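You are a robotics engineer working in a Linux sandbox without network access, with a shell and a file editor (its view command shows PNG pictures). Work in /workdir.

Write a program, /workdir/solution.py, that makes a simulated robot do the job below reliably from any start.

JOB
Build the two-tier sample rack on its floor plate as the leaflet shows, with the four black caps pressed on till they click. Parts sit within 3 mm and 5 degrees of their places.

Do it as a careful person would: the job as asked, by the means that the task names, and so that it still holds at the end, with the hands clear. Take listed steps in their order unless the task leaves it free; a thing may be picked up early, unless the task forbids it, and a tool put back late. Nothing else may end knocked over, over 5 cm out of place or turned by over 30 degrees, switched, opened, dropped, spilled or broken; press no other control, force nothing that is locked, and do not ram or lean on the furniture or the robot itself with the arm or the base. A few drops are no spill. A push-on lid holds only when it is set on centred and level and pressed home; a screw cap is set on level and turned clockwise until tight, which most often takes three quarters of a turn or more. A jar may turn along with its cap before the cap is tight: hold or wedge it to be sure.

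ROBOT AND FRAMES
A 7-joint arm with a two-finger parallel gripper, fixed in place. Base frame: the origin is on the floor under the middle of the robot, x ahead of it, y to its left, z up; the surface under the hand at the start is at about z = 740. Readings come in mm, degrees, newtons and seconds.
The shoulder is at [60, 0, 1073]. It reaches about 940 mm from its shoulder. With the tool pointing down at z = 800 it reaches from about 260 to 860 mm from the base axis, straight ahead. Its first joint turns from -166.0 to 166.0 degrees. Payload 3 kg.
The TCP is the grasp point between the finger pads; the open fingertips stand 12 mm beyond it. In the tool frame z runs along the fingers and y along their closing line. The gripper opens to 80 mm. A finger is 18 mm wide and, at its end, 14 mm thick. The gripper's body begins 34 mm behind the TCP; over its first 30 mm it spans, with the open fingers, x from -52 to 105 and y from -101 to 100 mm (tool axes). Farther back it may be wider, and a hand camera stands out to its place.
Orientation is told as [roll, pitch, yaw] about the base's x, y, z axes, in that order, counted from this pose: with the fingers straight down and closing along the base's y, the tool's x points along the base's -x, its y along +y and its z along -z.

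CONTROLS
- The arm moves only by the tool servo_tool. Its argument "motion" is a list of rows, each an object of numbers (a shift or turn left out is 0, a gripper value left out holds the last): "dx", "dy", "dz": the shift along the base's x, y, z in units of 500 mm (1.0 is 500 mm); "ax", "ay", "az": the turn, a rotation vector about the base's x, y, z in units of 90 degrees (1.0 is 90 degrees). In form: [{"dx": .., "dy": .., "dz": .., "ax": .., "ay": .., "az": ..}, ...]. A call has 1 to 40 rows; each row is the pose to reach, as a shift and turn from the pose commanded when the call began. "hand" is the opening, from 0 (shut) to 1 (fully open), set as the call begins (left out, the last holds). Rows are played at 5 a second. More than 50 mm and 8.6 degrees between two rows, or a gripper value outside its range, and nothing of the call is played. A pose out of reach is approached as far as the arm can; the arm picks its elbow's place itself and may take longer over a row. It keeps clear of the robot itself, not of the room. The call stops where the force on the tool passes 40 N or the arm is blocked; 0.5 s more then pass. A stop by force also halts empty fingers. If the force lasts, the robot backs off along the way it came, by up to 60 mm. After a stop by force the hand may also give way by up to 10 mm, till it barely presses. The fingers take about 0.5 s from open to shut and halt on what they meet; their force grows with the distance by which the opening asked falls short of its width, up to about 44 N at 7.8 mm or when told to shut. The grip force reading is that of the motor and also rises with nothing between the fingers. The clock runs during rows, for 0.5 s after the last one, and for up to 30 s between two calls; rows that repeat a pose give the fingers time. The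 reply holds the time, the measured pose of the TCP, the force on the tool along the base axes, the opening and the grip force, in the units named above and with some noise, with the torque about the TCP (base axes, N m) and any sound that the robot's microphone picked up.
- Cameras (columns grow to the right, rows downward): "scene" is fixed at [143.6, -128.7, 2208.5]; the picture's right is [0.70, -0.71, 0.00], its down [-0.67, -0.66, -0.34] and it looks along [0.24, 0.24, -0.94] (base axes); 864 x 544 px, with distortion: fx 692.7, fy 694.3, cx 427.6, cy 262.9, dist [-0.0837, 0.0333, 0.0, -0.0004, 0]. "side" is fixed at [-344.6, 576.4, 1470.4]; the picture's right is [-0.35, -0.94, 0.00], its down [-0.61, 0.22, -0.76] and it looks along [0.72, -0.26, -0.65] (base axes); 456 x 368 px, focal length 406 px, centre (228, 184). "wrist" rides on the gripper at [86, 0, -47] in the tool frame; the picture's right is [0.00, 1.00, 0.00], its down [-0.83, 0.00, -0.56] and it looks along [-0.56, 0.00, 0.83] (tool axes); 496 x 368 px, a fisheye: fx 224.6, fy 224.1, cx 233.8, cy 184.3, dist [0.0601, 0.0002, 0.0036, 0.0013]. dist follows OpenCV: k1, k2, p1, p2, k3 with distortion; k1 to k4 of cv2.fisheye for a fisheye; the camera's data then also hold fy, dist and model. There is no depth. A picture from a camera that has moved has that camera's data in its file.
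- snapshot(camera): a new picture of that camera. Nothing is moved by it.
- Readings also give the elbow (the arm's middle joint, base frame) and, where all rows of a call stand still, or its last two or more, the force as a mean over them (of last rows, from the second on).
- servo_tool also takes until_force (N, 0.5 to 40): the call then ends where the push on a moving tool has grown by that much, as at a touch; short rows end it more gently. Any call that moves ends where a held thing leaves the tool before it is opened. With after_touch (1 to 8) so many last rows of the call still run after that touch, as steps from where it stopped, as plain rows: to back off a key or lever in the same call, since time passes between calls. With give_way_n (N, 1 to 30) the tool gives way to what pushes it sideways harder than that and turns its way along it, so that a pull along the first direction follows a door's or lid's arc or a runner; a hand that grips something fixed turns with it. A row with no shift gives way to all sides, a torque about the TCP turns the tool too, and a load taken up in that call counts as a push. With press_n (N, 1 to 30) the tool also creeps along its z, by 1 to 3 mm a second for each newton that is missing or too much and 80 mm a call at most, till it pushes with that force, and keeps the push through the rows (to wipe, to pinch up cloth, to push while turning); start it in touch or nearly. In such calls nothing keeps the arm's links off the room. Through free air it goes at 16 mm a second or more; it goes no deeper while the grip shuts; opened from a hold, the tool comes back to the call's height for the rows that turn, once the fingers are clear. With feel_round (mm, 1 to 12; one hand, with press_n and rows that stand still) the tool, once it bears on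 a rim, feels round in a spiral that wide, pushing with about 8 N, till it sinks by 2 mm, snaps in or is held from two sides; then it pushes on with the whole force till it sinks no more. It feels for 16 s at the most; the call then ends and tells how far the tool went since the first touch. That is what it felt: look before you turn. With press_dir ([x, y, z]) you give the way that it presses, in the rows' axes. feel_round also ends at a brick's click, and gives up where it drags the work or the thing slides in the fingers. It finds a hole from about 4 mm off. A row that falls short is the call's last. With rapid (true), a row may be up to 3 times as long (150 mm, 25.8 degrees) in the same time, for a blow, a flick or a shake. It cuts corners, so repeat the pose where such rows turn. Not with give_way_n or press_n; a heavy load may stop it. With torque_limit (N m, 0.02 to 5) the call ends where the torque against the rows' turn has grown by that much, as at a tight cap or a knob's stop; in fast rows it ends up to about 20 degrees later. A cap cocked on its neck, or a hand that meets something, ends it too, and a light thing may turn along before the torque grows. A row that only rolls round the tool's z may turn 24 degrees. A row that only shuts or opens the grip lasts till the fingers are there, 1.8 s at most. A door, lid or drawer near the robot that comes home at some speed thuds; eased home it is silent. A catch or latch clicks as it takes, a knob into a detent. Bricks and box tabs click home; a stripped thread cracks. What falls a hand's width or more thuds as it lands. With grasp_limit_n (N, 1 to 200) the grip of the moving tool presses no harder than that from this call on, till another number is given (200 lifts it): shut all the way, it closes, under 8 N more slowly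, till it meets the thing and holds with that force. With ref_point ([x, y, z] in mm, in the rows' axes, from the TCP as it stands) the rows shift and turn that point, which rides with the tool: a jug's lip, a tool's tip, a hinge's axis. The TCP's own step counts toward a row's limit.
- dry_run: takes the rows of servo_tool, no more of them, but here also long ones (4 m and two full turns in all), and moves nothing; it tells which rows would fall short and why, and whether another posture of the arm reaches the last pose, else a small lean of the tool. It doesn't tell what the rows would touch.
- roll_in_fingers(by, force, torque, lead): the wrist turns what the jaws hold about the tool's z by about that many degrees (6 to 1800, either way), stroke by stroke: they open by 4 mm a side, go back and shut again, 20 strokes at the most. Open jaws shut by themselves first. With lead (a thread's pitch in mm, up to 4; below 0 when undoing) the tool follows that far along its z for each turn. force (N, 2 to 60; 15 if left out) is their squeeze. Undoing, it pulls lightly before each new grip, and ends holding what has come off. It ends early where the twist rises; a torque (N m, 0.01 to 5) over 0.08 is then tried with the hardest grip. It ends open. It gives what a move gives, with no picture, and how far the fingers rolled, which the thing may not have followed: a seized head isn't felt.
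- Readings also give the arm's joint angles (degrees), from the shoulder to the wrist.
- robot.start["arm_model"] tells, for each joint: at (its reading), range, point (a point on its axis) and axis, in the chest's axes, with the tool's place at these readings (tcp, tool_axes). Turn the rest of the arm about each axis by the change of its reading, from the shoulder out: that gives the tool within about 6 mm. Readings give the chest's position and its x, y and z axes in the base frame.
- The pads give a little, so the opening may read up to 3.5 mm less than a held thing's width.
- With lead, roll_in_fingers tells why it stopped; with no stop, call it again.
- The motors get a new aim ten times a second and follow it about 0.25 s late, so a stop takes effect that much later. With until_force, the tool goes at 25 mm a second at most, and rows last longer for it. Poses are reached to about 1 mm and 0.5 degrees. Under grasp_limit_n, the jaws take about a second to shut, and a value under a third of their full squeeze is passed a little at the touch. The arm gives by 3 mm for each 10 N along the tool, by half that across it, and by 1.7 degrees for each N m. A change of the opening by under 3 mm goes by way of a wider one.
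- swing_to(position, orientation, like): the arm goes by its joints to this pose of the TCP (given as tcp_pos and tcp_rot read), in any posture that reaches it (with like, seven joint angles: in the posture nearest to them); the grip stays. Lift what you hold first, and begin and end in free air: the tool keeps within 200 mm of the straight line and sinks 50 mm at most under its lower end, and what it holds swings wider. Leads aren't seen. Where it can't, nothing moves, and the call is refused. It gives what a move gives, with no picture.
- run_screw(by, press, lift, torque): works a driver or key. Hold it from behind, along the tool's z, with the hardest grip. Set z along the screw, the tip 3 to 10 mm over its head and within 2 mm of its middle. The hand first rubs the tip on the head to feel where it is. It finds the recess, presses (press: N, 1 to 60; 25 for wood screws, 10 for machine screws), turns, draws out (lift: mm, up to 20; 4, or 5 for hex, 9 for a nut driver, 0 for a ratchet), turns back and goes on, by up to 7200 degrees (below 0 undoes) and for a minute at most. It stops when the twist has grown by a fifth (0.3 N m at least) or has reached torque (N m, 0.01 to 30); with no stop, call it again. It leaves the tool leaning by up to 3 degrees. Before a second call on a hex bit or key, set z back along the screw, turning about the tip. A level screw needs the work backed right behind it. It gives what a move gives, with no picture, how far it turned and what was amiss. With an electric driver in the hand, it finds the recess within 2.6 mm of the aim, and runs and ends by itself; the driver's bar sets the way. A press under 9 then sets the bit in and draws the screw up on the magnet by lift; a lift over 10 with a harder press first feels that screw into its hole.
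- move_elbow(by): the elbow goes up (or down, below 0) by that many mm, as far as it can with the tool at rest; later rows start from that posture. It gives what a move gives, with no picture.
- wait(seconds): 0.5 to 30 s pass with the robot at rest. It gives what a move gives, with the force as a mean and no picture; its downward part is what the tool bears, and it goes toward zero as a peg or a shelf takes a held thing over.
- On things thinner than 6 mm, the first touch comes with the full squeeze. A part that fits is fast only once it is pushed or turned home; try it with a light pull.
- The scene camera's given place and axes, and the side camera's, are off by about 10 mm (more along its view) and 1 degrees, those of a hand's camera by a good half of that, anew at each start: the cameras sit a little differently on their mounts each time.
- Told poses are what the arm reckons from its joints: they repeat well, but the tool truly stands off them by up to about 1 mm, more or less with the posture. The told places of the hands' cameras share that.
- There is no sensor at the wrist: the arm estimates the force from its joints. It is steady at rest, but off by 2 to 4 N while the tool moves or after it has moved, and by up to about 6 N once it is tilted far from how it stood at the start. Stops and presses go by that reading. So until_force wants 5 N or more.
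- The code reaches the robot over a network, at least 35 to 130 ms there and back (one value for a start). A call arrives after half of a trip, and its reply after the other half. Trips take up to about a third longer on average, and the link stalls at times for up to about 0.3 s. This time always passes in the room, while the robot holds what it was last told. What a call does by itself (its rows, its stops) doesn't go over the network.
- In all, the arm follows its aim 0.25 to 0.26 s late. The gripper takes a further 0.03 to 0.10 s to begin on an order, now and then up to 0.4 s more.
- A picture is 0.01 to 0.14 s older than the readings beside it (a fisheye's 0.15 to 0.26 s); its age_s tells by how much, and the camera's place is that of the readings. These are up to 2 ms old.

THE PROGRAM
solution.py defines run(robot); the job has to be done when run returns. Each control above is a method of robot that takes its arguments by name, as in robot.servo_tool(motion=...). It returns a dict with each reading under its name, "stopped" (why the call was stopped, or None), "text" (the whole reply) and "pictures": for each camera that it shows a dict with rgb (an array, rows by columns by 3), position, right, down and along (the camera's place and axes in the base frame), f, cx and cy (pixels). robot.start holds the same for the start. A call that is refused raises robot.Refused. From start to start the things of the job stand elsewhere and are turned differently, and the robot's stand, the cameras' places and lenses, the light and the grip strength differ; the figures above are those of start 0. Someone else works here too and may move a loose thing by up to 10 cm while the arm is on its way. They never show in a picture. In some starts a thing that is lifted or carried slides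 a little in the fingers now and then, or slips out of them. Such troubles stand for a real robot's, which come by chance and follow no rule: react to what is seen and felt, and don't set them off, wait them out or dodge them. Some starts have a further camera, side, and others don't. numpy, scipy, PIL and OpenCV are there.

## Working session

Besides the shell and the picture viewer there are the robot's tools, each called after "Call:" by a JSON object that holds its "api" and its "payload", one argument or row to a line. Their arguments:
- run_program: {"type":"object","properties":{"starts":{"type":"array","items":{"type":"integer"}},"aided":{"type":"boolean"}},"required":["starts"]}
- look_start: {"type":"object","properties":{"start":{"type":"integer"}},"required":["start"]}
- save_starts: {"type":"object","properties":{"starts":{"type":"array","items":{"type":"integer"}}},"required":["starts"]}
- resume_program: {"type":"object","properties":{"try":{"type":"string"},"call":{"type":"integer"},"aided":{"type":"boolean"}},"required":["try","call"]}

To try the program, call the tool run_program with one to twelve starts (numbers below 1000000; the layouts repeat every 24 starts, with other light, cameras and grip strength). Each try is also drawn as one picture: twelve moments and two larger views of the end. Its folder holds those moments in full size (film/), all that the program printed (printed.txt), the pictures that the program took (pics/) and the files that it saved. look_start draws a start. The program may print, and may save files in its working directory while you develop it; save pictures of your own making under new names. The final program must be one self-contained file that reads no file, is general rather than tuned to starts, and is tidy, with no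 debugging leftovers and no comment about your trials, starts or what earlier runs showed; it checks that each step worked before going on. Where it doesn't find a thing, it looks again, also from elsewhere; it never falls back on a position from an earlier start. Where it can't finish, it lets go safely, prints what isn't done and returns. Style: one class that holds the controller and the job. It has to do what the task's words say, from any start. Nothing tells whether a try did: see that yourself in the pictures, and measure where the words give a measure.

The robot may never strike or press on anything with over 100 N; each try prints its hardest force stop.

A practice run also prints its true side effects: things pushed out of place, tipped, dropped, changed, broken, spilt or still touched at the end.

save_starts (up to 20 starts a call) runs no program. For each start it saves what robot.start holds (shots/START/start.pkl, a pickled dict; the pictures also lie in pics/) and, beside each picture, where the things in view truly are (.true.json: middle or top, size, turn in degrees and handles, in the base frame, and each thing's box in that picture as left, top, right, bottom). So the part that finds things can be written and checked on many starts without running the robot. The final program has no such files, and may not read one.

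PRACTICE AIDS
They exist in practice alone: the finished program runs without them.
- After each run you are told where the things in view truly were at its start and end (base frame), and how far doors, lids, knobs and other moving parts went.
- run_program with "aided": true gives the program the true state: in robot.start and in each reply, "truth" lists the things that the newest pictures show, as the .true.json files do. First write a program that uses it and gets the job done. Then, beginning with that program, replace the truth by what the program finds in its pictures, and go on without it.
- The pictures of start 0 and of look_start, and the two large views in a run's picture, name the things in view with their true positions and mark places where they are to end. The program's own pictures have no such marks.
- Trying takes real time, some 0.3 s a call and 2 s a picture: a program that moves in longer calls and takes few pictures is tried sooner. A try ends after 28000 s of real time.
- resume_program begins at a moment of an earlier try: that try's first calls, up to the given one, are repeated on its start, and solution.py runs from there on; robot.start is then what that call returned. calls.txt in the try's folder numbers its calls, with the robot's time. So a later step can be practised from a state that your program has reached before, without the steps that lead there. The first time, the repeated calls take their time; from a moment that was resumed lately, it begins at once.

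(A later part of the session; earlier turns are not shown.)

View /workdir/v/m0.png

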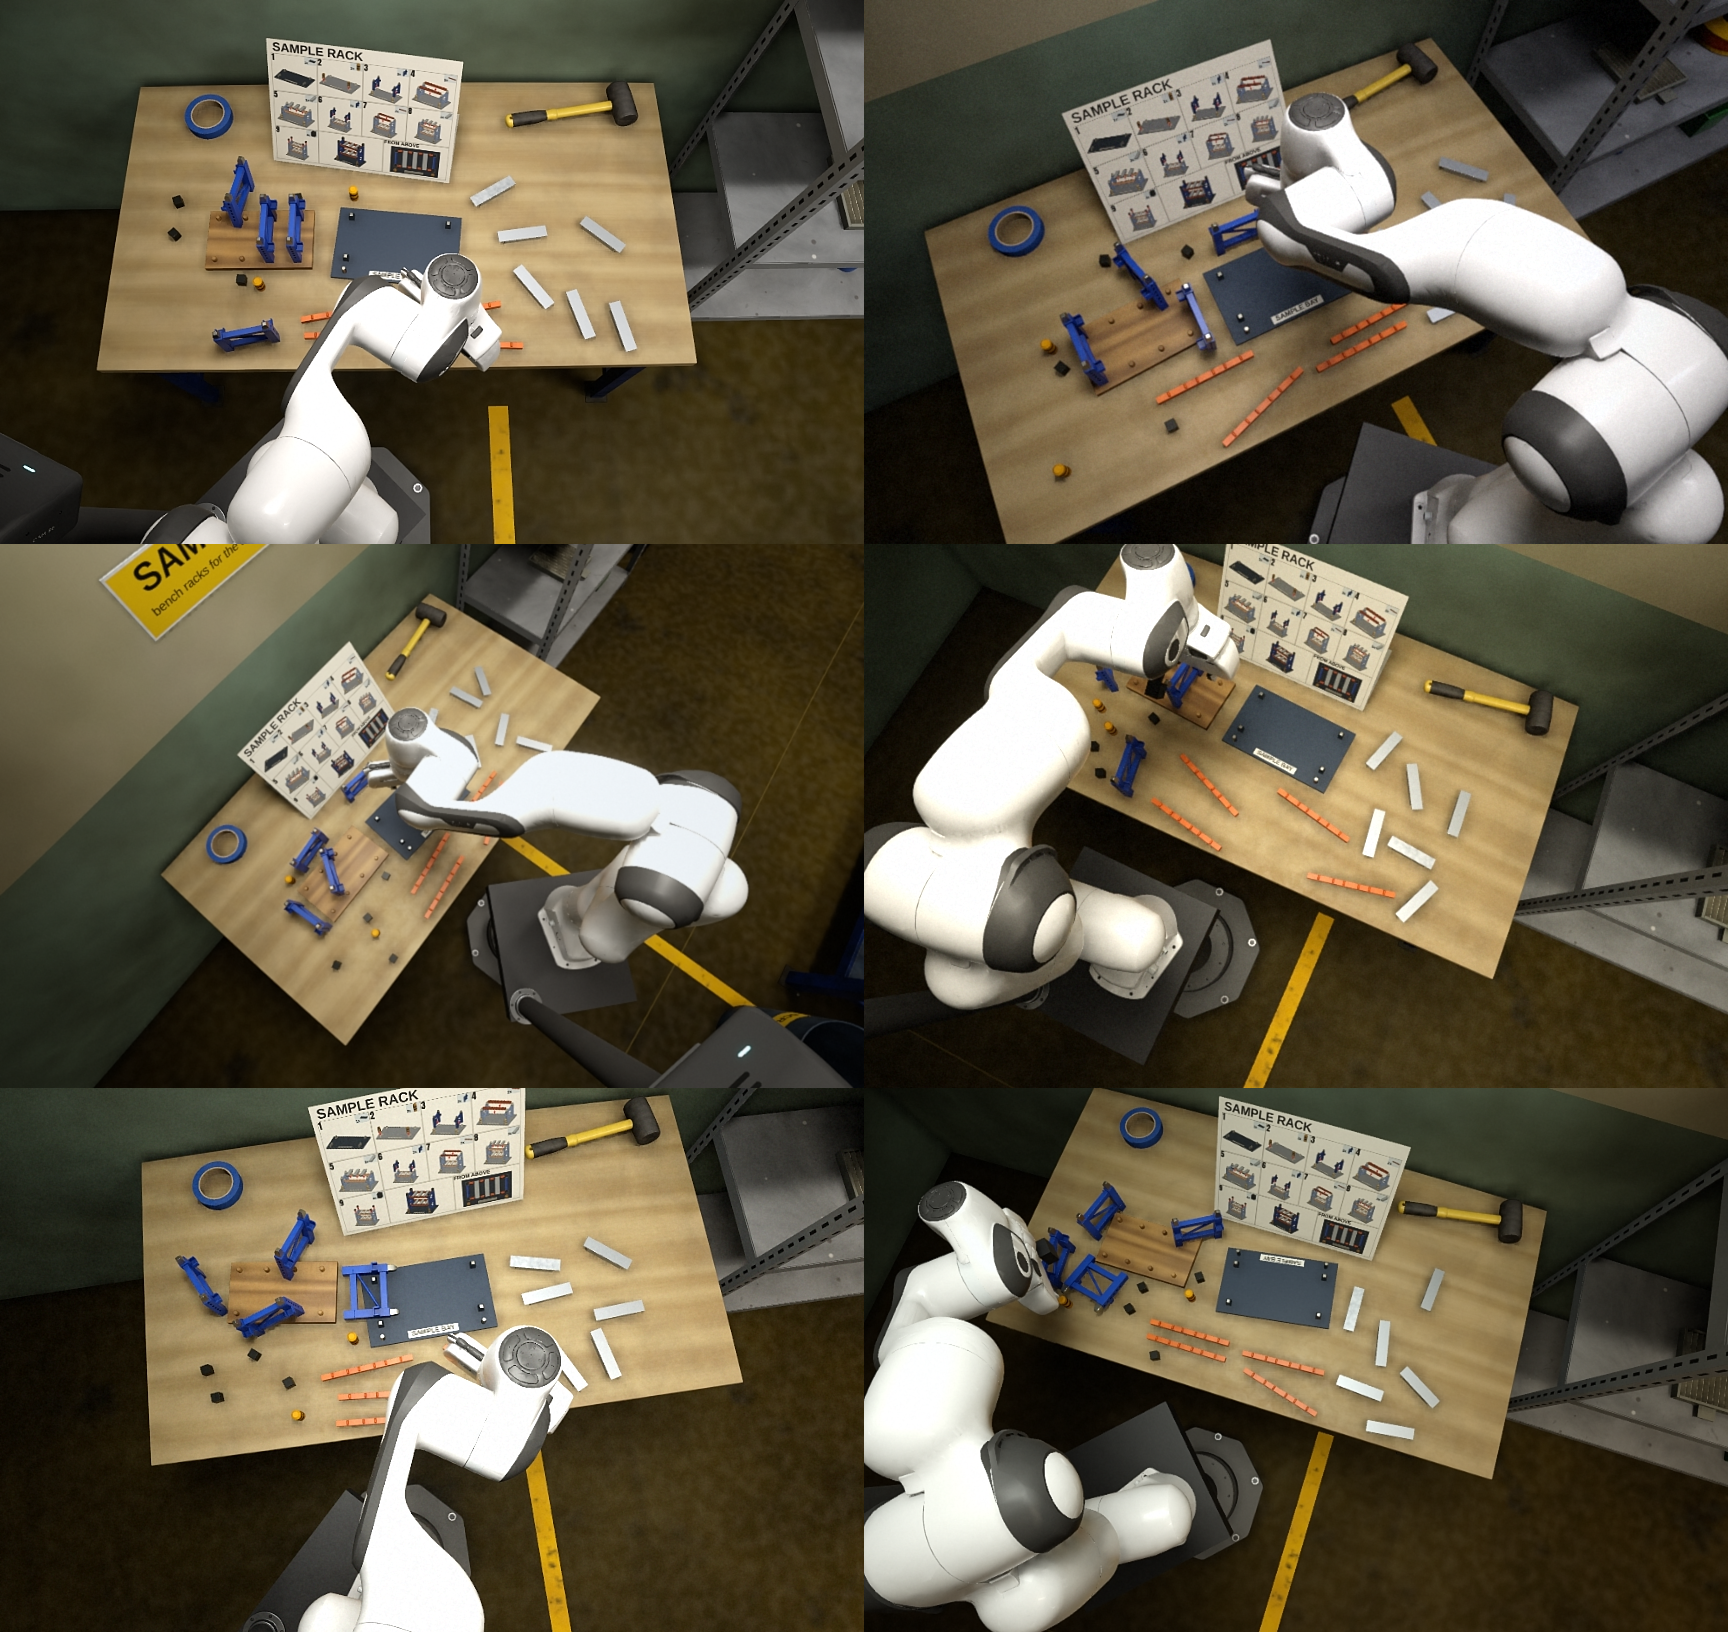

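View /workdir/v/m1.png

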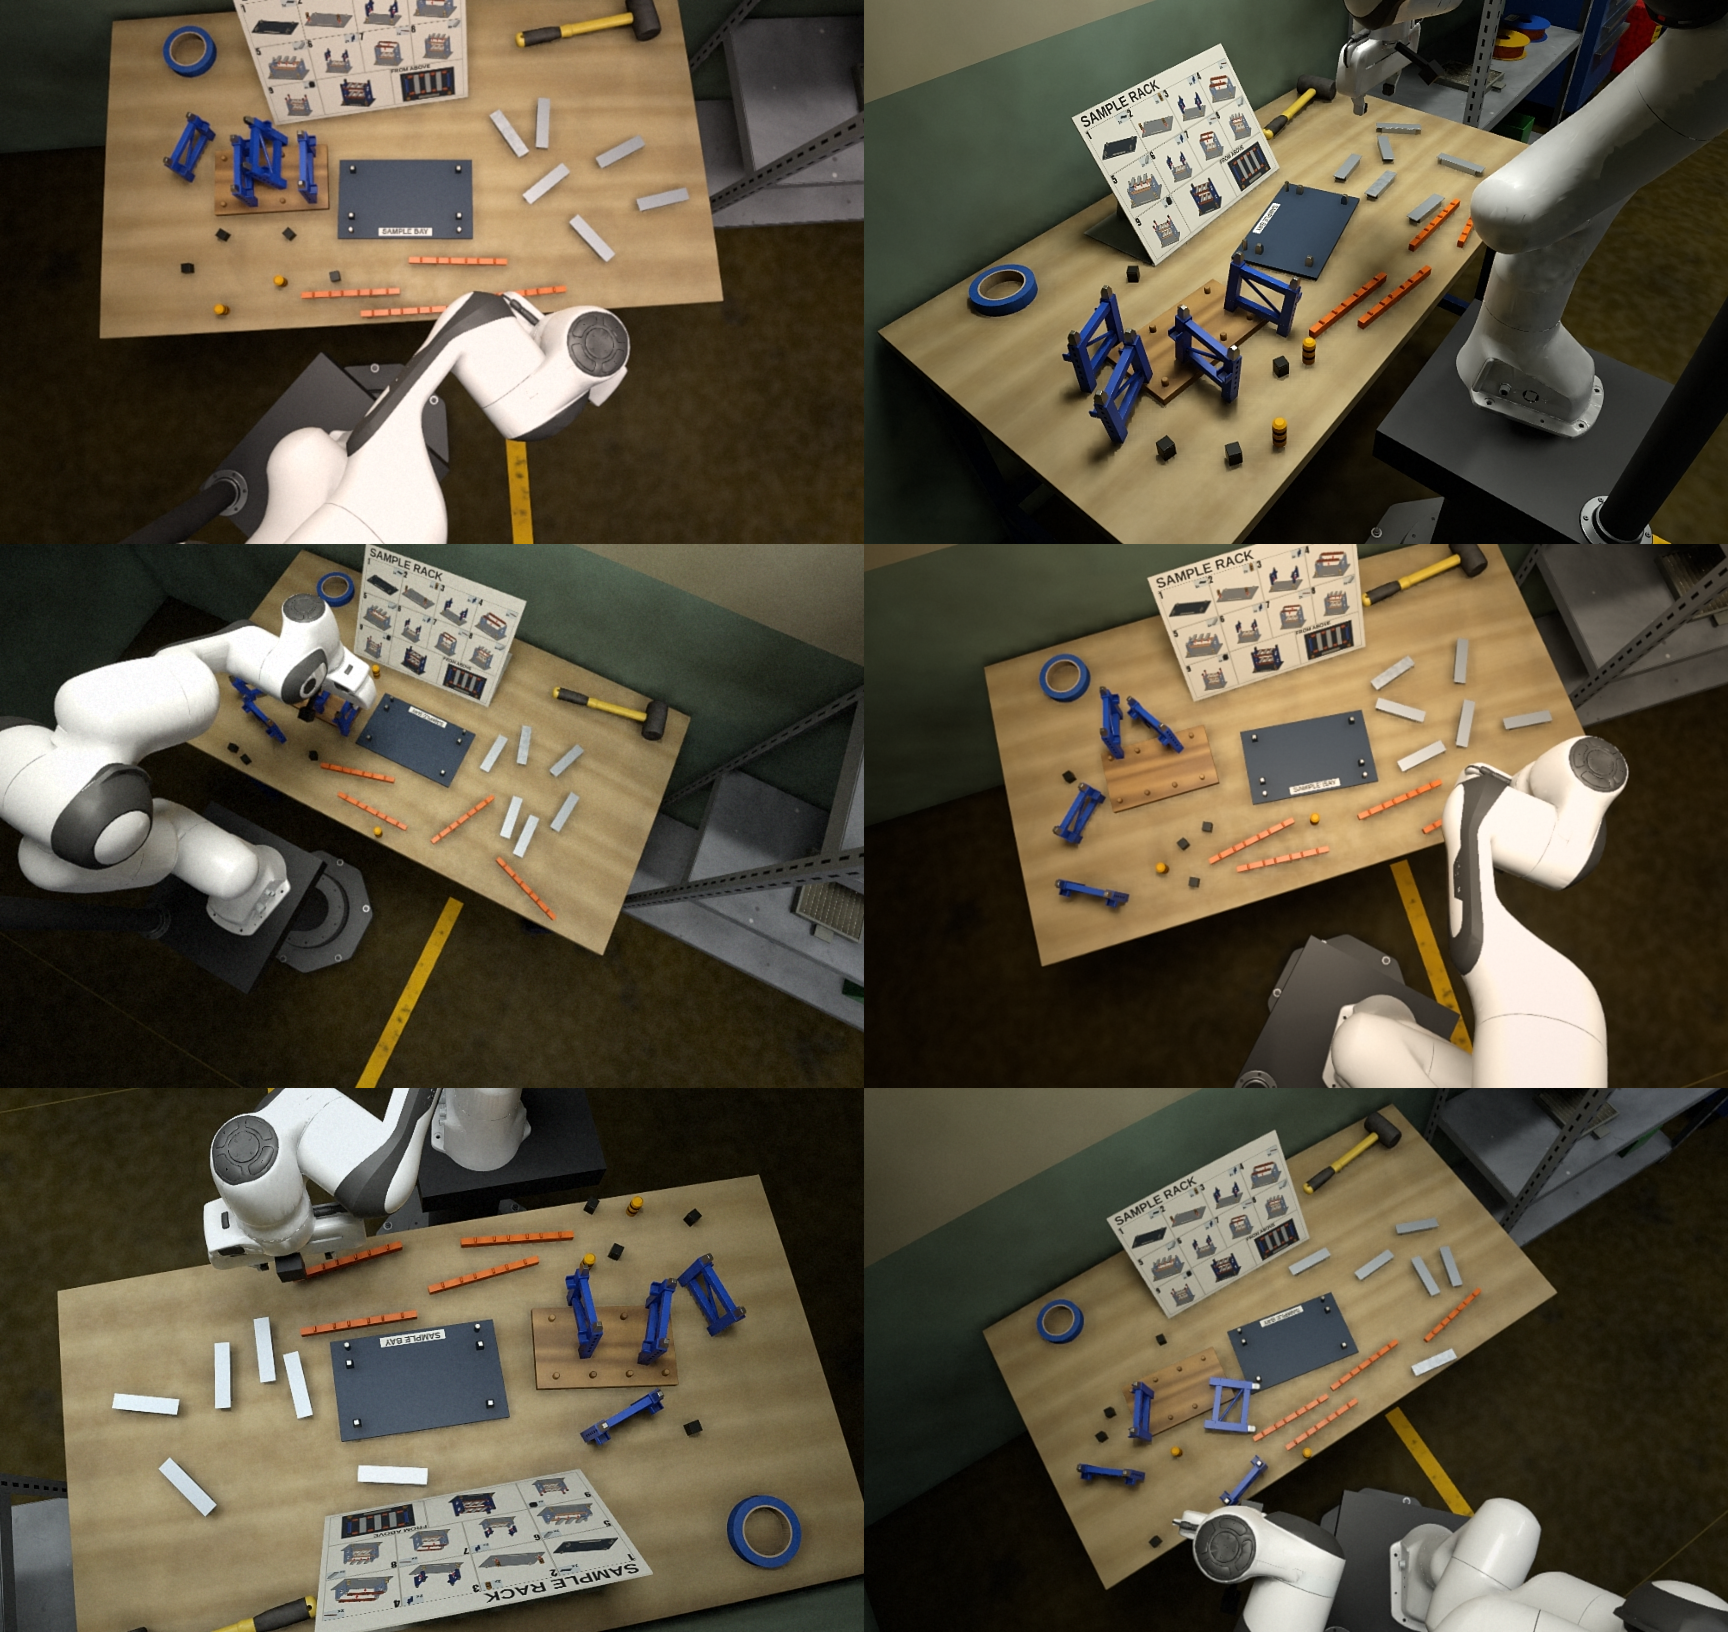

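View /workdir/v/m2.png

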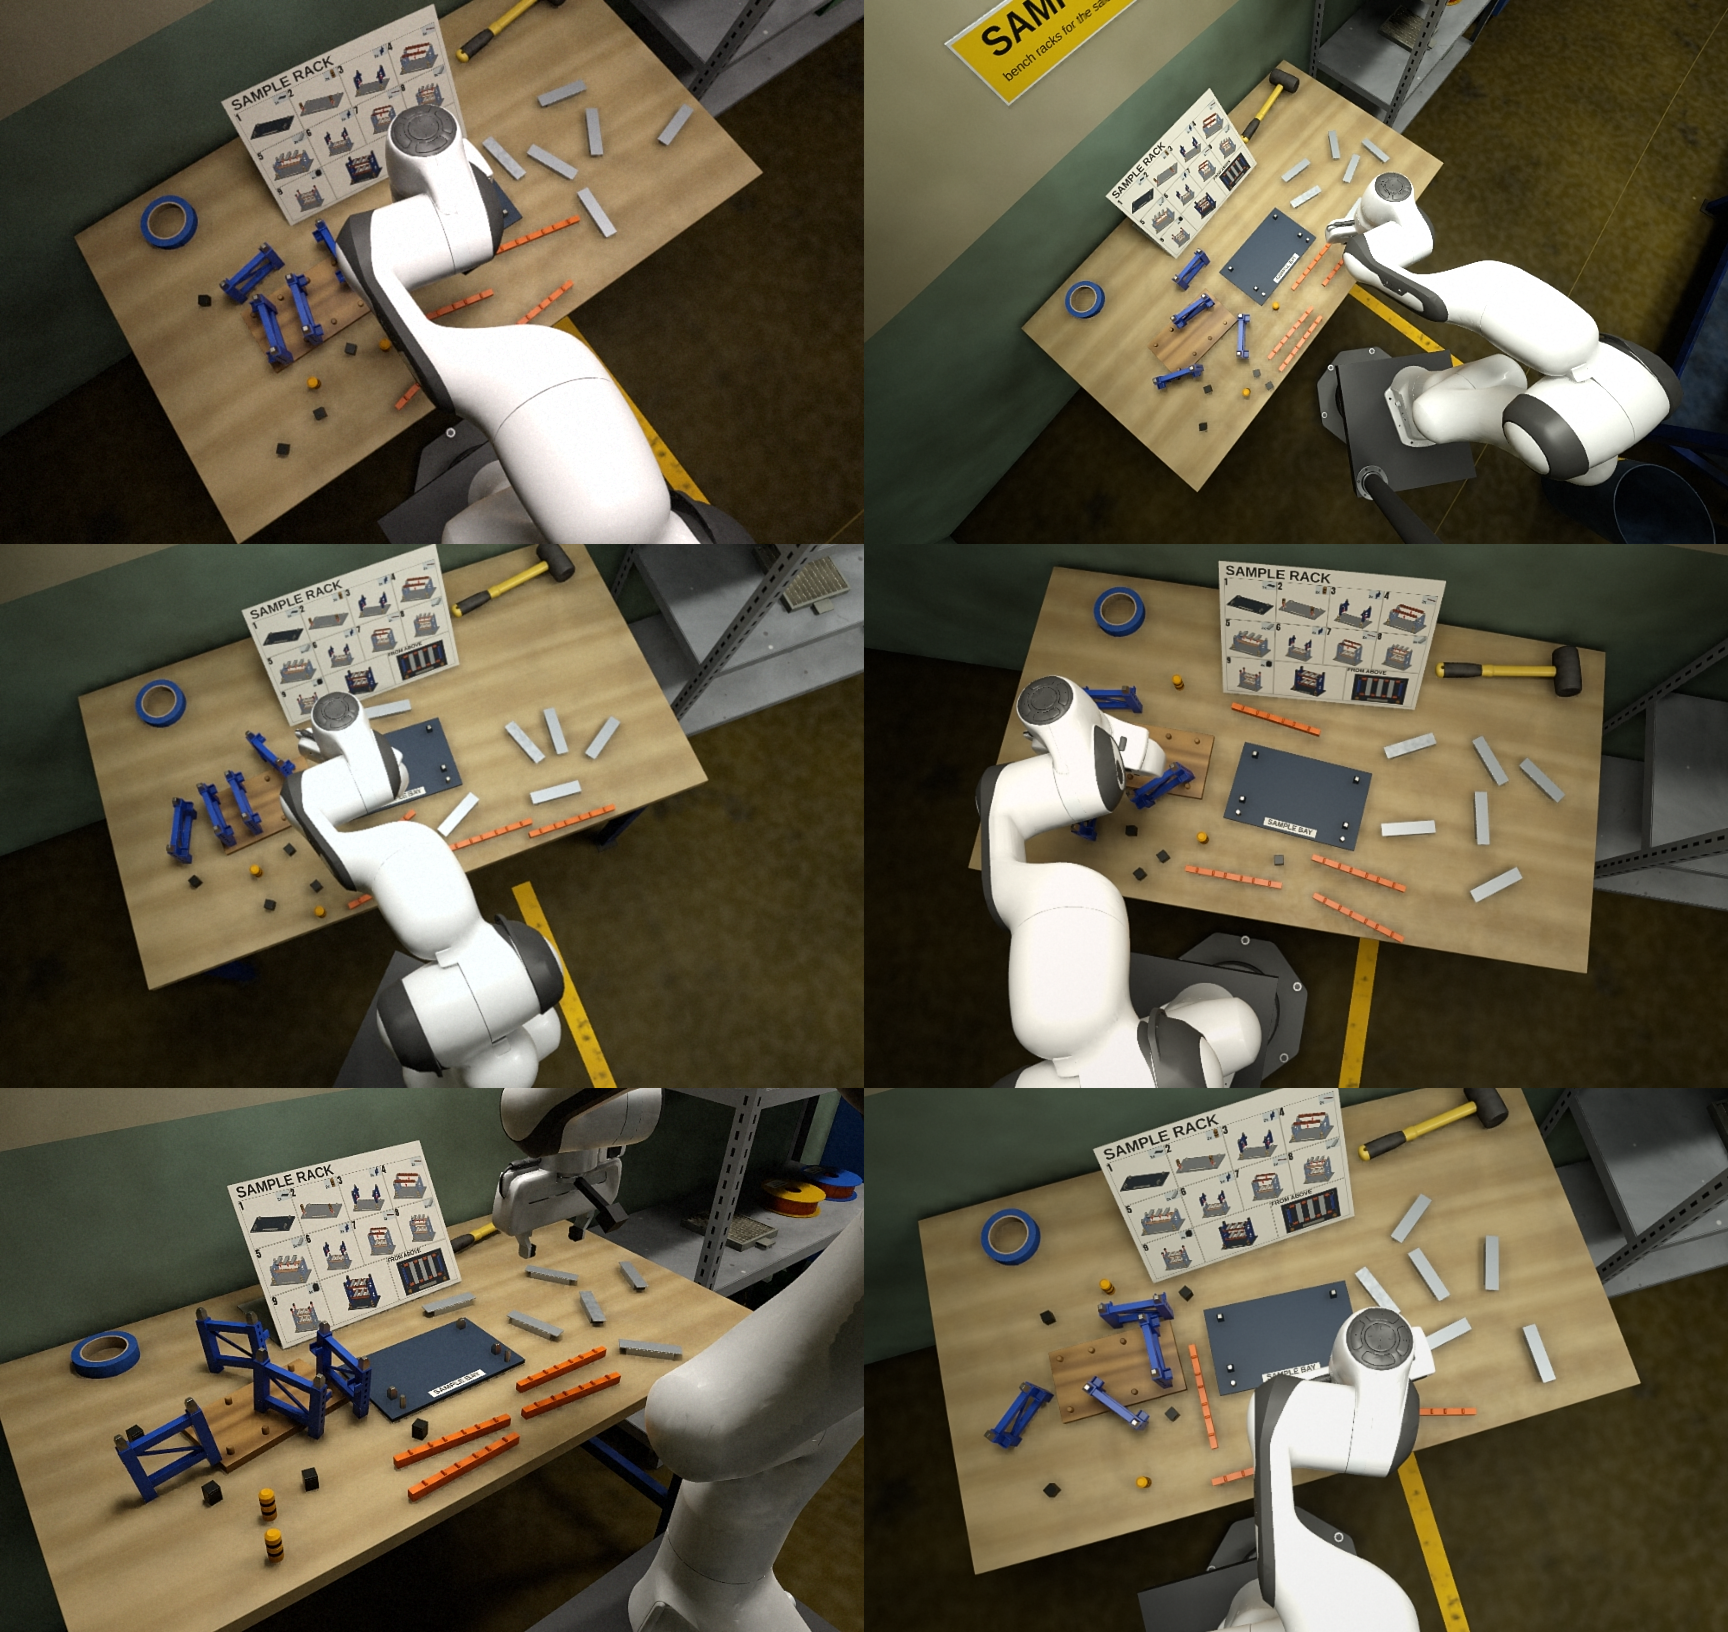

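View /workdir/v/m3.png

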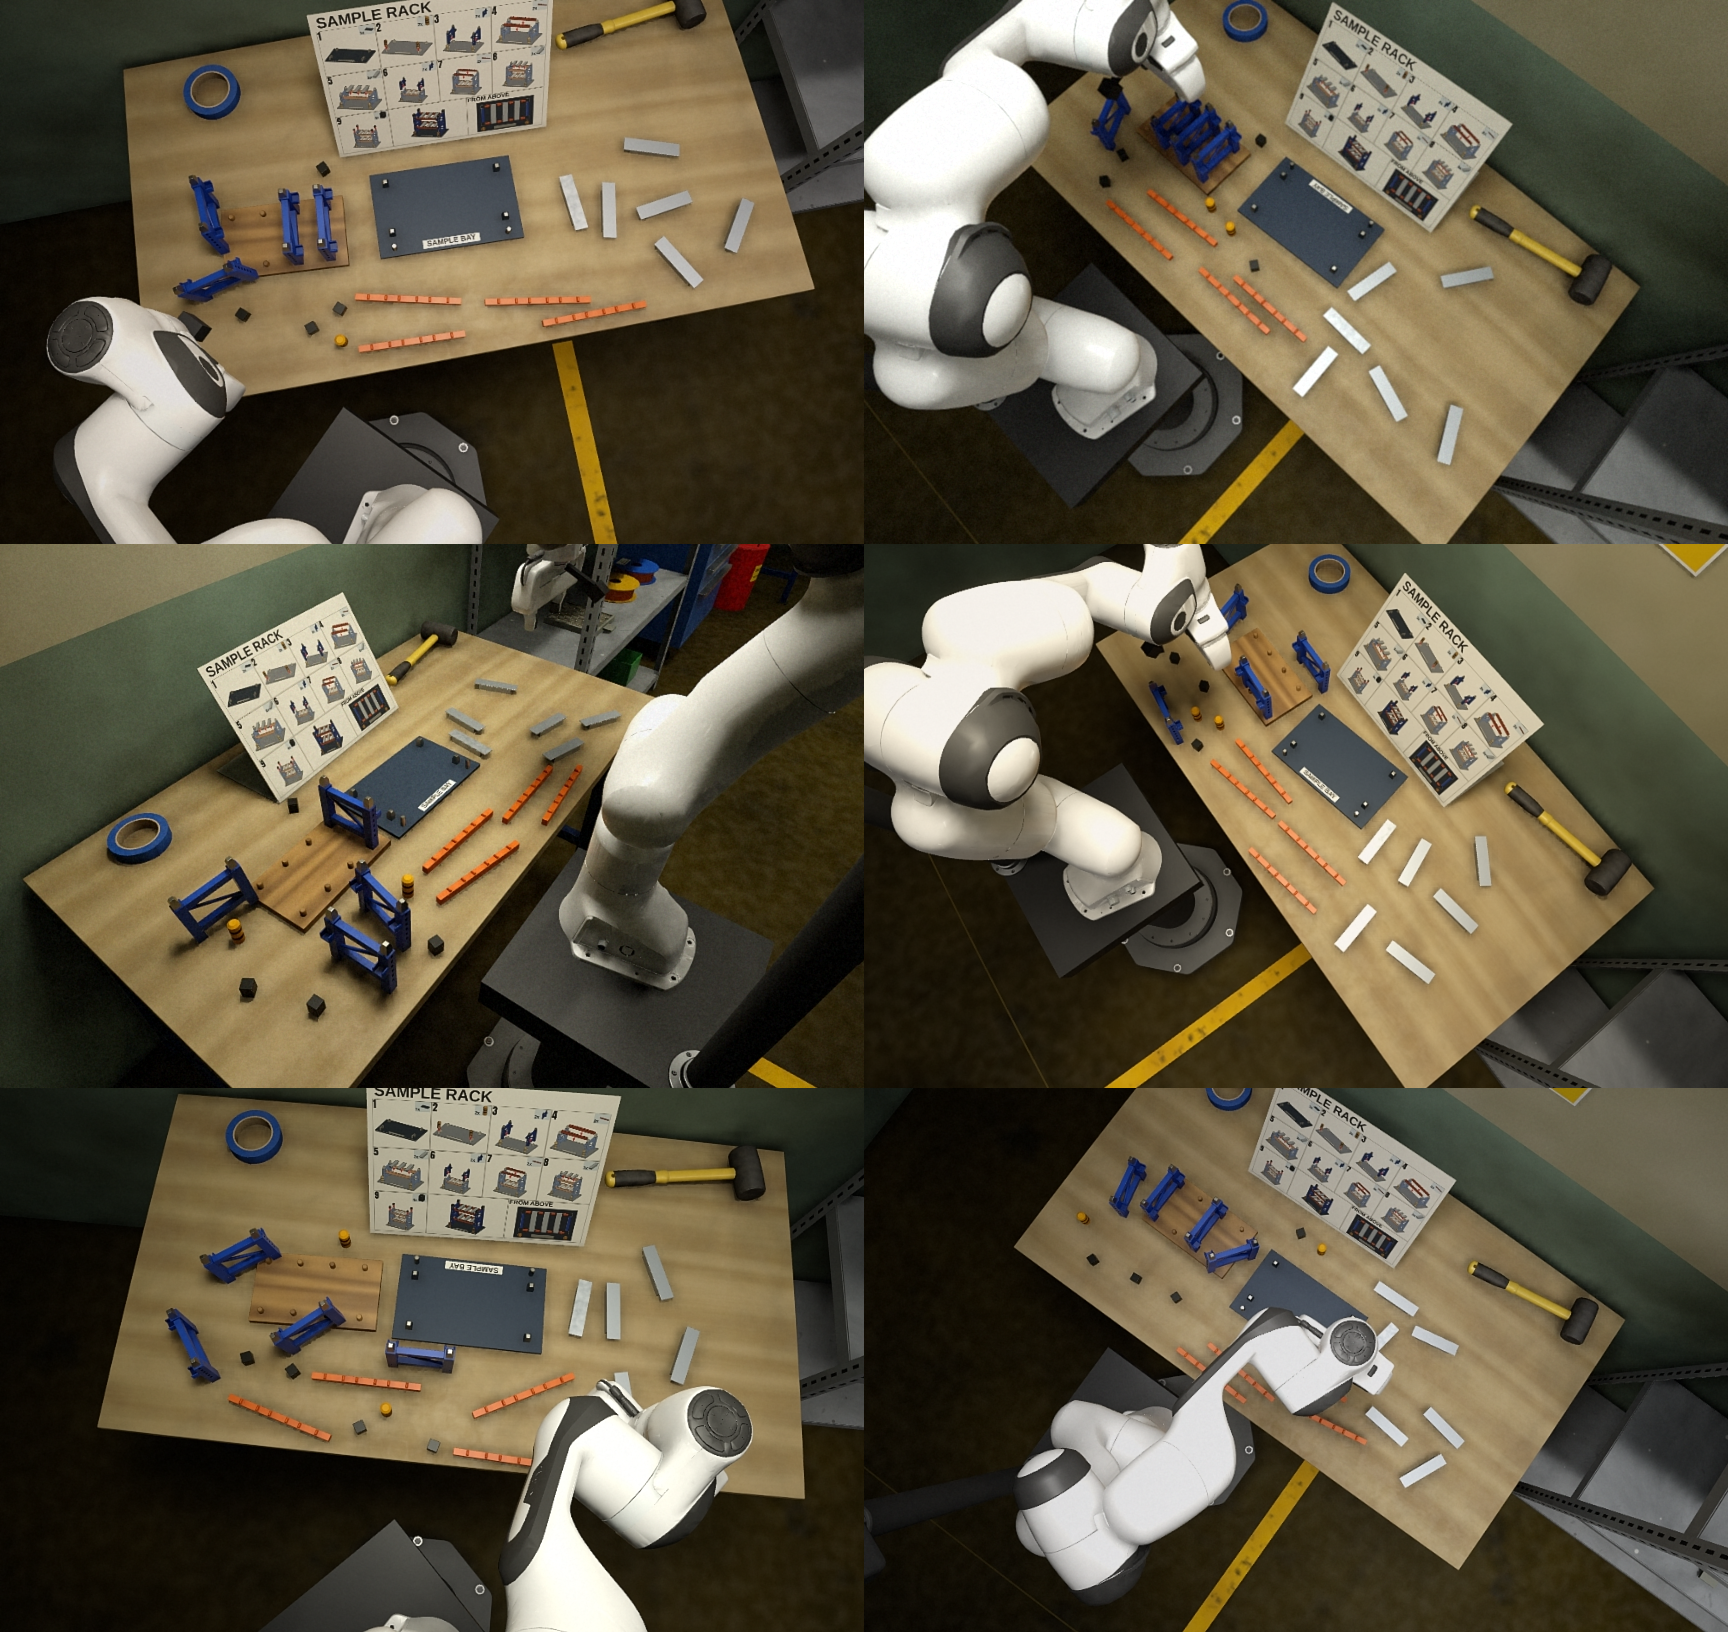

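```bash
cd /workdir; cat > tr.py <<'E'
import json,glob,pickle,numpy as np
def truth(s):
    T={}
    for f in glob.glob(f'shots/{s}/pics/*.true.json'):
        for t in json.load(open(f))['things']:
            T[(t['name'],tuple(t['centre']))]=t
    return [T[k] for k in sorted(T)]
E
python3 - <<'E'
from tr import *
from collections import Counter
for s in range(24):
    T=truth(s)
    p=[t for t in T if 'plate' in t['name']][0]
    print(s,'plate',p['centre'],p['yaw'],list(Counter(t['name'] for t in T).values()),'frames',[(t['tilt'],int(t['centre'][2]),int(np.hypot(t['centre'][0]-60,t['centre'][1]))) for t in T if 'frame' in t['name']],'other tilted',[(t['name'],t['tilt'],t['foot_top_z']) for t in T if 'frame' not in t['name'] and (t['tilt'] or t['foot_top_z'][0]!=740)],'rmax',int(max(np.hypot(t['centre'][0]-60,t['centre'][1]) for t in T)),'rmin',int(min(np.hypot(t['centre'][0]-60,t['centre'][1]) for t in T)))
print(set((t['name'],tuple(t['size'])) for s in range(24) for t in truth(s)))
E
```

```text
0 plate [526.0, 314.0, 756.0] -51.0 [6, 4, 1, 4, 1] frames [(0, 800, 399), (0, 815, 597), (9, 808, 712), (0, 815, 582)] other tilted [] rmax 814 rmin 348
1 plate [382.0, 453.0, 756.0] -45.0 [6, 4, 1, 4, 1] frames [(0, 815, 740), (9, 808, 596), (9, 808, 741), (0, 800, 684)] other tilted [] rmax 741 rmin 353
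2 plate [417.0, 384.0, 756.0] -50.0 [6, 4, 1, 4, 1] frames [(0, 800, 718), (0, 815, 658), (0, 800, 747), (0, 800, 690)] other tilted [] rmax 789 rmin 349
3 plate [601.0, -109.0, 756.0] -94.0 [6, 4, 1, 4, 1] frames [(0, 800, 358), (0, 800, 647), (0, 815, 577), (0, 815, 628)] other tilted [] rmax 763 rmin 246
4 plate [591.0, 325.0, 756.0] -43.0 [6, 4, 1, 4, 1] frames [(0, 800, 765), (9, 808, 621), (9, 808, 755), (90, 766, 637)] other tilted [] rmax 862 rmin 356
5 plate [528.0, 342.0, 756.0] 143.0 [6, 4, 1, 4, 1] frames [(0, 800, 641), (79, 754, 563), (0, 800, 731), (9, 808, 647)] other tilted [] rmax 820 rmin 368
6 plate [512.0, 299.0, 756.0] -49.0 [6, 4, 1, 4, 1] frames [(0, 800, 727), (2, 816, 624), (27, 811, 649), (0, 815, 594)] other tilted [] rmax 832 rmin 314
7 plate [533.0, -112.0, 756.0] 105.0 [6, 4, 1, 4, 1] frames [(9, 808, 460), (10, 808, 392), (9, 808, 578), (0, 800, 634)] other tilted [] rmax 797 rmin 220
8 plate [563.0, -186.0, 756.0] 90.0 [6, 4, 1, 4, 1] frames [(0, 800, 392), (9, 808, 509), (0, 815, 478), (0, 815, 510)] other tilted [] rmax 853 rmin 325
9 plate [504.0, 399.0, 756.0] -51.0 [6, 4, 1, 4, 1] frames [(0, 800, 649), (0, 800, 761), (9, 808, 853), (9, 808, 791)] other tilted [] rmax 853 rmin 403
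10 plate [493.0, -195.0, 756.0] -92.0 [6, 4, 1, 4, 1] frames [(9, 808, 390), (0, 800, 500), (0, 815, 463), (0, 800, 576)] other tilted [] rmax 804 rmin 216
11 plate [481.0, 406.0, 756.0] 124.0 [6, 4, 1, 4, 1] frames [(0, 800, 728), (0, 800, 442), (0, 815, 721), (101, 760, 559)] other tilted [] rmax 815 rmin 354
12 plate [570.0, -212.0, 756.0] 89.0 [6, 4, 1, 4, 1] frames [(0, 815, 502), (0, 815, 529), (9, 808, 550), (0, 800, 641)] other tilted [] rmax 858 rmin 272
13 plate [523.0, 382.0, 756.0] -45.0 [6, 4, 1, 4, 1] frames [(0, 800, 676), (0, 800, 523), (0, 815, 678), (0, 800, 754)] other tilted [] rmax 841 rmin 364
14 plate [519.0, 394.0, 756.0] -47.0 [6, 4, 1, 4, 1] frames [(0, 800, 738), (0, 815, 700), (0, 815, 677), (9, 808, 723)] other tilted [] rmax 745 rmin 359
15 plate [537.0, -109.0, 756.0] -95.0 [6, 4, 1, 4, 1] frames [(0, 800, 474), (9, 808, 462), (0, 800, 639), (0, 800, 687)] other tilted [] rmax 856 rmin 286
16 plate [640.0, -50.0, 756.0] -90.0 [6, 4, 1, 4, 1] frames [(8, 807, 700), (9, 808, 618), (9, 808, 598), (9, 808, 790)] other tilted [] rmax 835 rmin 353
17 plate [543.0, -162.0, 756.0] -93.0 [6, 4, 1, 4, 1] frames [(9, 808, 459), (0, 800, 567), (0, 815, 509), (0, 800, 604)] other tilted [] rmax 798 rmin 264
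18 plate [587.0, 278.0, 756.0] -47.0 [6, 4, 1, 4, 1] frames [(9, 808, 560), (9, 808, 669), (0, 815, 571), (0, 815, 560)] other tilted [] rmax 862 rmin 327
19 plate [558.0, -68.0, 756.0] 94.0 [6, 4, 1, 4, 1] frames [(0, 800, 556), (0, 815, 483), (0, 815, 508), (0, 815, 539)] other tilted [] rmax 744 rmin 265
20 plate [529.0, -82.0, 756.0] -91.0 [6, 4, 1, 4, 1] frames [(0, 800, 408), (0, 800, 368), (0, 815, 473), (8, 808, 635)] other tilted [] rmax 739 rmin 223
21 plate [580.0, -91.0, 756.0] -78.0 [6, 4, 1, 4, 1] frames [(0, 800, 347), (0, 815, 476), (0, 800, 638), (0, 800, 621)] other tilted [] rmax 789 rmin 300
22 plate [521.0, 435.0, 756.0] 135.0 [6, 4, 1, 4, 1] frames [(0, 800, 676), (9, 808, 784), (9, 808, 606), (0, 800, 515)] other tilted [] rmax 822 rmin 364
23 plate [490.0, -100.0, 756.0] -90.0 [6, 4, 1, 4, 1] frames [(0, 800, 576), (9, 808, 453), (0, 815, 494), (0, 815, 553)] other tilted [] rmax 688 rmin 194
{('guard bollard', (20.0, 20.0, 46.0)), ('deck bar', (26.0, 112.0, 16.0)), ('rack floor plate', (280.0, 170.0, 33.0)), ('end frame', (31.0, 119.0, 120.0)), ('rack beam', (200.0, 12.0, 23.0))}
```

```bash
cd /workdir; cat > xl.py <<'E'
import numpy as np, cv2, pickle, time
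from scipy.spatial.transform import Rotation as Rot
R0=np.diag([-1.,1,-1])
def rz(a): return Rot.from_euler('z',a,degrees=True).as_matrix()
def ry(a): return Rot.from_euler('y',a,degrees=True).as_matrix()
def rx(a): return Rot.from_euler('x',a,degrees=True).as_matrix()
def toolR(rpy): return Rot.from_euler('xyz',rpy,degrees=True).as_matrix()@R0
class Cam:
    def __init__(s,d):
        s.d=d;s.p=np.array(d['position'],float)
        R=np.array([d['right'],d['down'],d['along']],float).T
        u,_,vt=np.linalg.svd(R);s.R=u@vt
        s.fx=d['f'];s.fy=d.get('fy',d['f']);s.c=np.array([d['cx'],d['cy']]);s.k=np.array(d.get('dist',np.zeros(5)),float);s.fish=d.get('model')=='fisheye'
        s.K=np.array([[s.fx,0,s.c[0]],[0,s.fy,s.c[1]],[0,0,1]]);s.rgb=d.get('rgb')
    def proj(s,P):
        q=(np.asarray(P,float).reshape(-1,3)-s.p)@s.R
        if s.fish:
            r=np.hypot(q[:,0],q[:,1])+1e-9;t=np.arctan2(r,q[:,2]);k=s.k
            td=t*(1+k[0]*t**2+k[1]*t**4+k[2]*t**6+k[3]*t**8)
            return q[:,:2]*(td/r)[:,None]*[s.fx,s.fy]+s.c
        return cv2.projectPoints(q,np.zeros(3),np.zeros(3),s.K,s.k)[0].reshape(-1,2)
    def ray(s,uv):
        uv=np.asarray(uv,float).reshape(-1,2)
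        if s.fish:
            m=(uv-s.c)/[s.fx,s.fy];td=np.linalg.norm(m,axis=1)+1e-9;t=td.copy();k=s.k
            for _ in range(12):
                t-=(t*(1+k[0]*t**2+k[1]*t**4+k[2]*t**6+k[3]*t**8)-td)/(1+3*k[0]*t**2+5*k[1]*t**4+7*k[2]*t**6+9*k[3]*t**8)
            q=np.c_[m/td[:,None]*np.sin(t)[:,None],np.cos(t)]
        else:
            m=cv2.undistortPoints(uv.reshape(-1,1,2),s.K,s.k).reshape(-1,2);q=np.c_[m,np.ones(len(m))];q/=np.linalg.norm(q,axis=1)[:,None]
        return q@s.R.T
    def onz(s,uv,z):
        d=s.ray(uv);return s.p+d*((z-s.p[2])/d[:,2])[:,None]
CAMP=np.array([86.,0,-47]);CAMR=np.array([[0,1,0],[-0.8285,0,-0.56],[-0.56,0,0.8285]]).T
class X:
    def __init__(s,robot):
        s.r=robot;s.last=robot.start;s.sync();s.shots=[]
    def sync(s):
        s.p=np.array(s.last['tcp_pos'],float);s.R=toolR(s.last['tcp_rot'])
    def go(s,p=None,R=None,step=45,ang=8,hold=0,**kw):
        p=s.p if p is None else np.array(p,float);R=s.R if R is None else R
        rv=Rot.from_matrix(R@s.R.T).as_rotvec(degrees=True);d=p-s.p
        n=int(max(1,np.ceil(np.linalg.norm(d)/step),np.ceil(np.linalg.norm(rv)/ang)))
        rows=[]
        for i in list(range(1,n+1))+[n]*hold:
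            f=i/n;rows.append(dict(zip(['dx','dy','dz','ax','ay','az'],map(float,list(d*f/500)+list(rv*f/90)))))
        s.last=s.r.servo_tool(motion=rows,**kw);s.p=p;s.R=R
        e=np.array(s.last['tcp_pos'])-p
        if s.last['stopped'] or np.linalg.norm(e)>4:
            print('STOP',s.last['text']);s.sync()
        return s.last
    def snap(s,tag,cam='wrist'):
        r=s.r.snapshot(camera=cam);s.shots.append((tag,r));return r
    def save(s,n='shots.pkl'):
        pickle.dump(s.shots,open(n,'wb'))
    def look(s,target,dist,az,el):
        # camera looks at target along azimuth az, el degrees below level
        a=np.array([np.cos(np.radians(az))*np.cos(np.radians(el)),np.sin(np.radians(az))*np.cos(np.radians(el)),-np.sin(np.radians(el))])
        R=rz(az)@ry(el-56)@R0
        return np.array(target)-a*dist-R@CAMP,R
E
python3 - <<'E'
from xl import *
s=pickle.load(open('shots/0/start.pkl','rb'))
c=Cam(s['pictures']['scene']);d=Cam(s['pictures']['side'])
print(c.onz([[274,160],[449,182],[140,87],[654,83],[696,363],[97,370],[208,211],[314,211],[312,268],[205,268]],740))
def tri(a,b):
    A=np.zeros((3,3));B=np.zeros(3)
    for cam,uv in((c,a),(d,b)):
        r=cam.ray(uv)[0];M=np.eye(3)-np.outer(r,r);A+=M;B+=M@cam.p
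    return np.linalg.solve(A,B)
print(tri([267,38],[8,104]),tri([463,61],[137,50]))
E
```

```text
[[ 446.55209299  687.07103193  740.        ]
 [ 698.0965343   348.00646126  740.        ]
 [ 343.72765856 1090.75547215  740.        ]
 [1262.93583251  173.51406152  740.        ]
 [ 764.50415516 -334.46929558  740.        ]
 [-161.46271103  579.9098061   740.        ]
 [ 250.24016083  697.09788959  740.        ]
 [ 424.6678674   519.33488307  740.        ]
 [ 327.49947473  418.66514632  740.        ]
 [ 156.09450123  592.16548532  740.        ]]
[ 562.89288703  753.90585635 1030.76425123] [ 813.83101675  429.49973325 1013.02978835]
```

```bash
cd /workdir; cat > x1.py <<'E'
def run(robot):
    x=X(robot)
    print([k for k in dir(robot) if not k.startswith('_')])
    for t in robot.start['truth']: print(t)
    A=np.array([447,687,740.]);B=np.array([698,348,740.]);up=np.array([115,75,280.])
    t0=time.time()
    for v in (0.72,0.45,0.17):
        for u in (0.15,0.38,0.62,0.85):
            el=35 if v>0.3 else 45
            d=165 if (v>0.3 or u>0.5) else 230
            p,R=x.look(A+(B-A)*u+up*v,d,36.5,el)
            r=x.go(p,R)
            r2=x.snap(f'leaf{v}_{u}')
            print(time.time()-t0,list(r['pictures']),r['tcp_pos'],p.round(1))
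    print(r['text']);print(r2['text'])
    x.go([450,250,1050],rz(39)@R0)
    P=np.array([526,314,750.])
    for az,el,d in((39,56,250),(39,80,260),(-10,56,220),(85,56,220)):
        x.go(*x.look(P,d,az,el));x.snap('plate')
    print(x.shots[-1][1]['truth'])
    x.save()
E
cat xl.py x1.py > solution.py
```

```text
(no output)
```

Call:
{"api": "run_program", "payload": {
  "starts": [0],
  "aided": true
}}

```text
start 0: the program ran to its end; ended at 36 s after 33 calls; force stops 0; side effects: none; picture: runs/003_start0/film.png
truly, at the start (base frame, mm): rack floor plate middle [526.0, 314.0, 756.0], turned -51.0 degrees; end frame middle [389.0, 481.0, 815.0], turned -45.0 degrees; end frame middle [345.0, 525.0, 815.0], turned -45.0 degrees; rack beam middle [341.0, 284.0, 751.0], turned -35.0 degrees; rack beam middle [507.0, 115.0, 751.0], turned -35.0 degrees; deck bar middle [779.0, 253.0, 748.0], turned 76.0 degrees; deck bar middle [746.0, 133.0, 748.0], turned -128.0 degrees; deck bar middle [693.0, -84.0, 748.0], turned -28.0 degrees; end frame middle [156.0, 388.0, 800.0], turned 56.0 degrees; end frame middle [354.0, 649.0, 808.0], turned 126.0 degrees; rack beam middle [312.0, 241.0, 751.0], turned -44.0 degrees; rack beam middle [484.0, 33.0, 751.0], turned -47.0 degrees; deck bar middle [737.0, -168.0, 748.0], turned -31.0 degrees; deck bar middle [668.0, 32.0, 748.0], turned 172.0 degrees; deck bar middle [874.0, 0.0, 748.0], turned -176.0 degrees; guard bollard middle [546.0, 475.0, 763.0], turned -49.0 degrees
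truly, at the end (base frame, mm): rack floor plate middle [526.0, 314.0, 756.0], turned -51.0 degrees; end frame middle [389.0, 481.0, 815.0], turned -45.0 degrees; end frame middle [345.0, 525.0, 815.0], turned -45.0 degrees; rack beam middle [341.0, 284.0, 751.0], turned -35.0 degrees; rack beam middle [507.0, 115.0, 751.0], turned -35.0 degrees; deck bar middle [779.0, 253.0, 748.0], turned 76.0 degrees; deck bar middle [746.0, 133.0, 748.0], turned -128.0 degrees; deck bar middle [693.0, -84.0, 748.0], turned -28.0 degrees; end frame middle [156.0, 388.0, 800.0], turned 56.0 degrees; end frame middle [354.0, 649.0, 808.0], turned 126.0 degrees; rack beam middle [312.0, 241.0, 751.0], turned -44.0 degrees; rack beam middle [484.0, 33.0, 751.0], turned -47.0 degrees; deck bar middle [737.0, -168.0, 748.0], turned -31.0 degrees; deck bar middle [668.0, 32.0, 748.0], turned 172.0 degrees; deck bar middle [874.0, 0.0, 748.0], turned -176.0 degrees; guard bollard middle [546.0, 475.0, 763.0], turned -49.0 degrees
ngles: [18.0, 40.1, 17.6, 95.1, -17.2, 36.4, 7.2]
elbow: [303.1, 105.0, 1264.0]
joints allow a turn about the tool's z of: [150.0, -240.0]
chest position: [-0.0, -0.2, 1073.1]
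chest axes: [[1.0, -0.0001, 0.0], [0.0001, 1.0, 0.0], [0.0, 0.0, 1.0]]
taken
[{'name': 'rack floor plate', 'centre': [526.0, 314.0, 756.0], 'size': [280.0, 170.0, 33.0], 'yaw': -51.0, 'tilt': 0, 'foot_top_z': [740.0, 773.0]}, {'name': 'end frame', 'centre': [389.0, 481.0, 815.0], 'size': [31.0, 119.0, 120.0], 'yaw': -45.0, 'tilt': 0, 'foot_top_z': [755.0, 875.0]}, {'name': 'end frame', 'centre': [345.0, 525.0, 815.0], 'size': [31.0, 119.0, 120.0], 'yaw': -45.0, 'tilt': 0, 'foot_top_z': [755.0, 875.0]}, {'name': 'rack beam', 'centre': [341.0, 284.0, 751.0], 'size': [200.0, 12.0, 23.0], 'yaw': -35.0, 'tilt': 0, 'foot_top_z': [740.0, 763.0]}, {'name': 'rack beam', 'centre': [507.0, 115.0, 751.0], 'size': [200.0, 12.0, 23.0], 'yaw': -35.0, 'tilt': 0, 'foot_top_z': [740.0, 763.0]}, {'name': 'deck bar', 'centre': [779.0, 253.0, 748.0], 'size': [26.0, 112.0, 16.0], 'yaw': 76.0, 'tilt': 0, 'foot_top_z': [740.0, 756.0]}, {'name': 'deck bar', 'centre': [746.0, 133.0, 748.0], 'size': [26.0, 112.0, 16.0], 'yaw': -128.0, 'tilt': 0, 'foot_top_z': [740.0, 756.0]}, {'name': 'deck bar', 'centre': [693.0, -84.0, 748.0], 'size': [26.0, 112.0, 16.0], 'yaw': -28.0, 'tilt': 0, 'foot_top_z': [740.0, 756.0]}, {'name': 'end frame', 'centre': [156.0, 388.0, 800.0], 'size': [31.0, 119.0, 120.0], 'yaw': 56.0, 'tilt': 0, 'foot_top_z': [740.0, 860.0]}, {'name': 'end frame', 'centre': [354.0, 649.0, 808.0], 'size': [31.0, 119.0, 120.0], 'yaw': 126.0, 'tilt': 9, 'foot_top_z': [740.0, 876.0]}, {'name': 'rack beam', 'centre': [312.0, 241.0, 751.0], 'size': [200.0, 12.0, 23.0], 'yaw': -44.0, 'tilt': 0, 'foot_top_z': [740.0, 763.0]}, {'name': 'rack beam', 'centre': [484.0, 33.0, 751.0], 'size': [200.0, 12.0, 23.0], 'yaw': -47.0, 'tilt': 0, 'foot_top_z': [740.0, 763.0]}, {'name': 'deck bar', 'centre': [737.0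, -168.0, 748.0], 'size': [26.0, 112.0, 16.0], 'yaw': -31.0, 'tilt': 0, 'foot_top_z': [740.0, 756.0]}, {'name': 'deck bar', 'centre': [668.0, 32.0, 748.0], 'size': [26.0, 112.0, 16.0], 'yaw': 172.0, 'tilt': 0, 'foot_top_z': [740.0, 756.0]}, {'name': 'deck bar', 'centre': [874.0, 0.0, 748.0], 'size': [26.0, 112.0, 16.0], 'yaw': -176.0, 'tilt': 0, 'foot_top_z': [740.0, 756.0]}, {'name': 'guard bollard', 'centre': [546.0, 475.0, 763.0], 'size': [20.0, 20.0, 46.0], 'yaw': -49.0, 'tilt': 0, 'foot_top_z': [740.0, 786.0]}]
```

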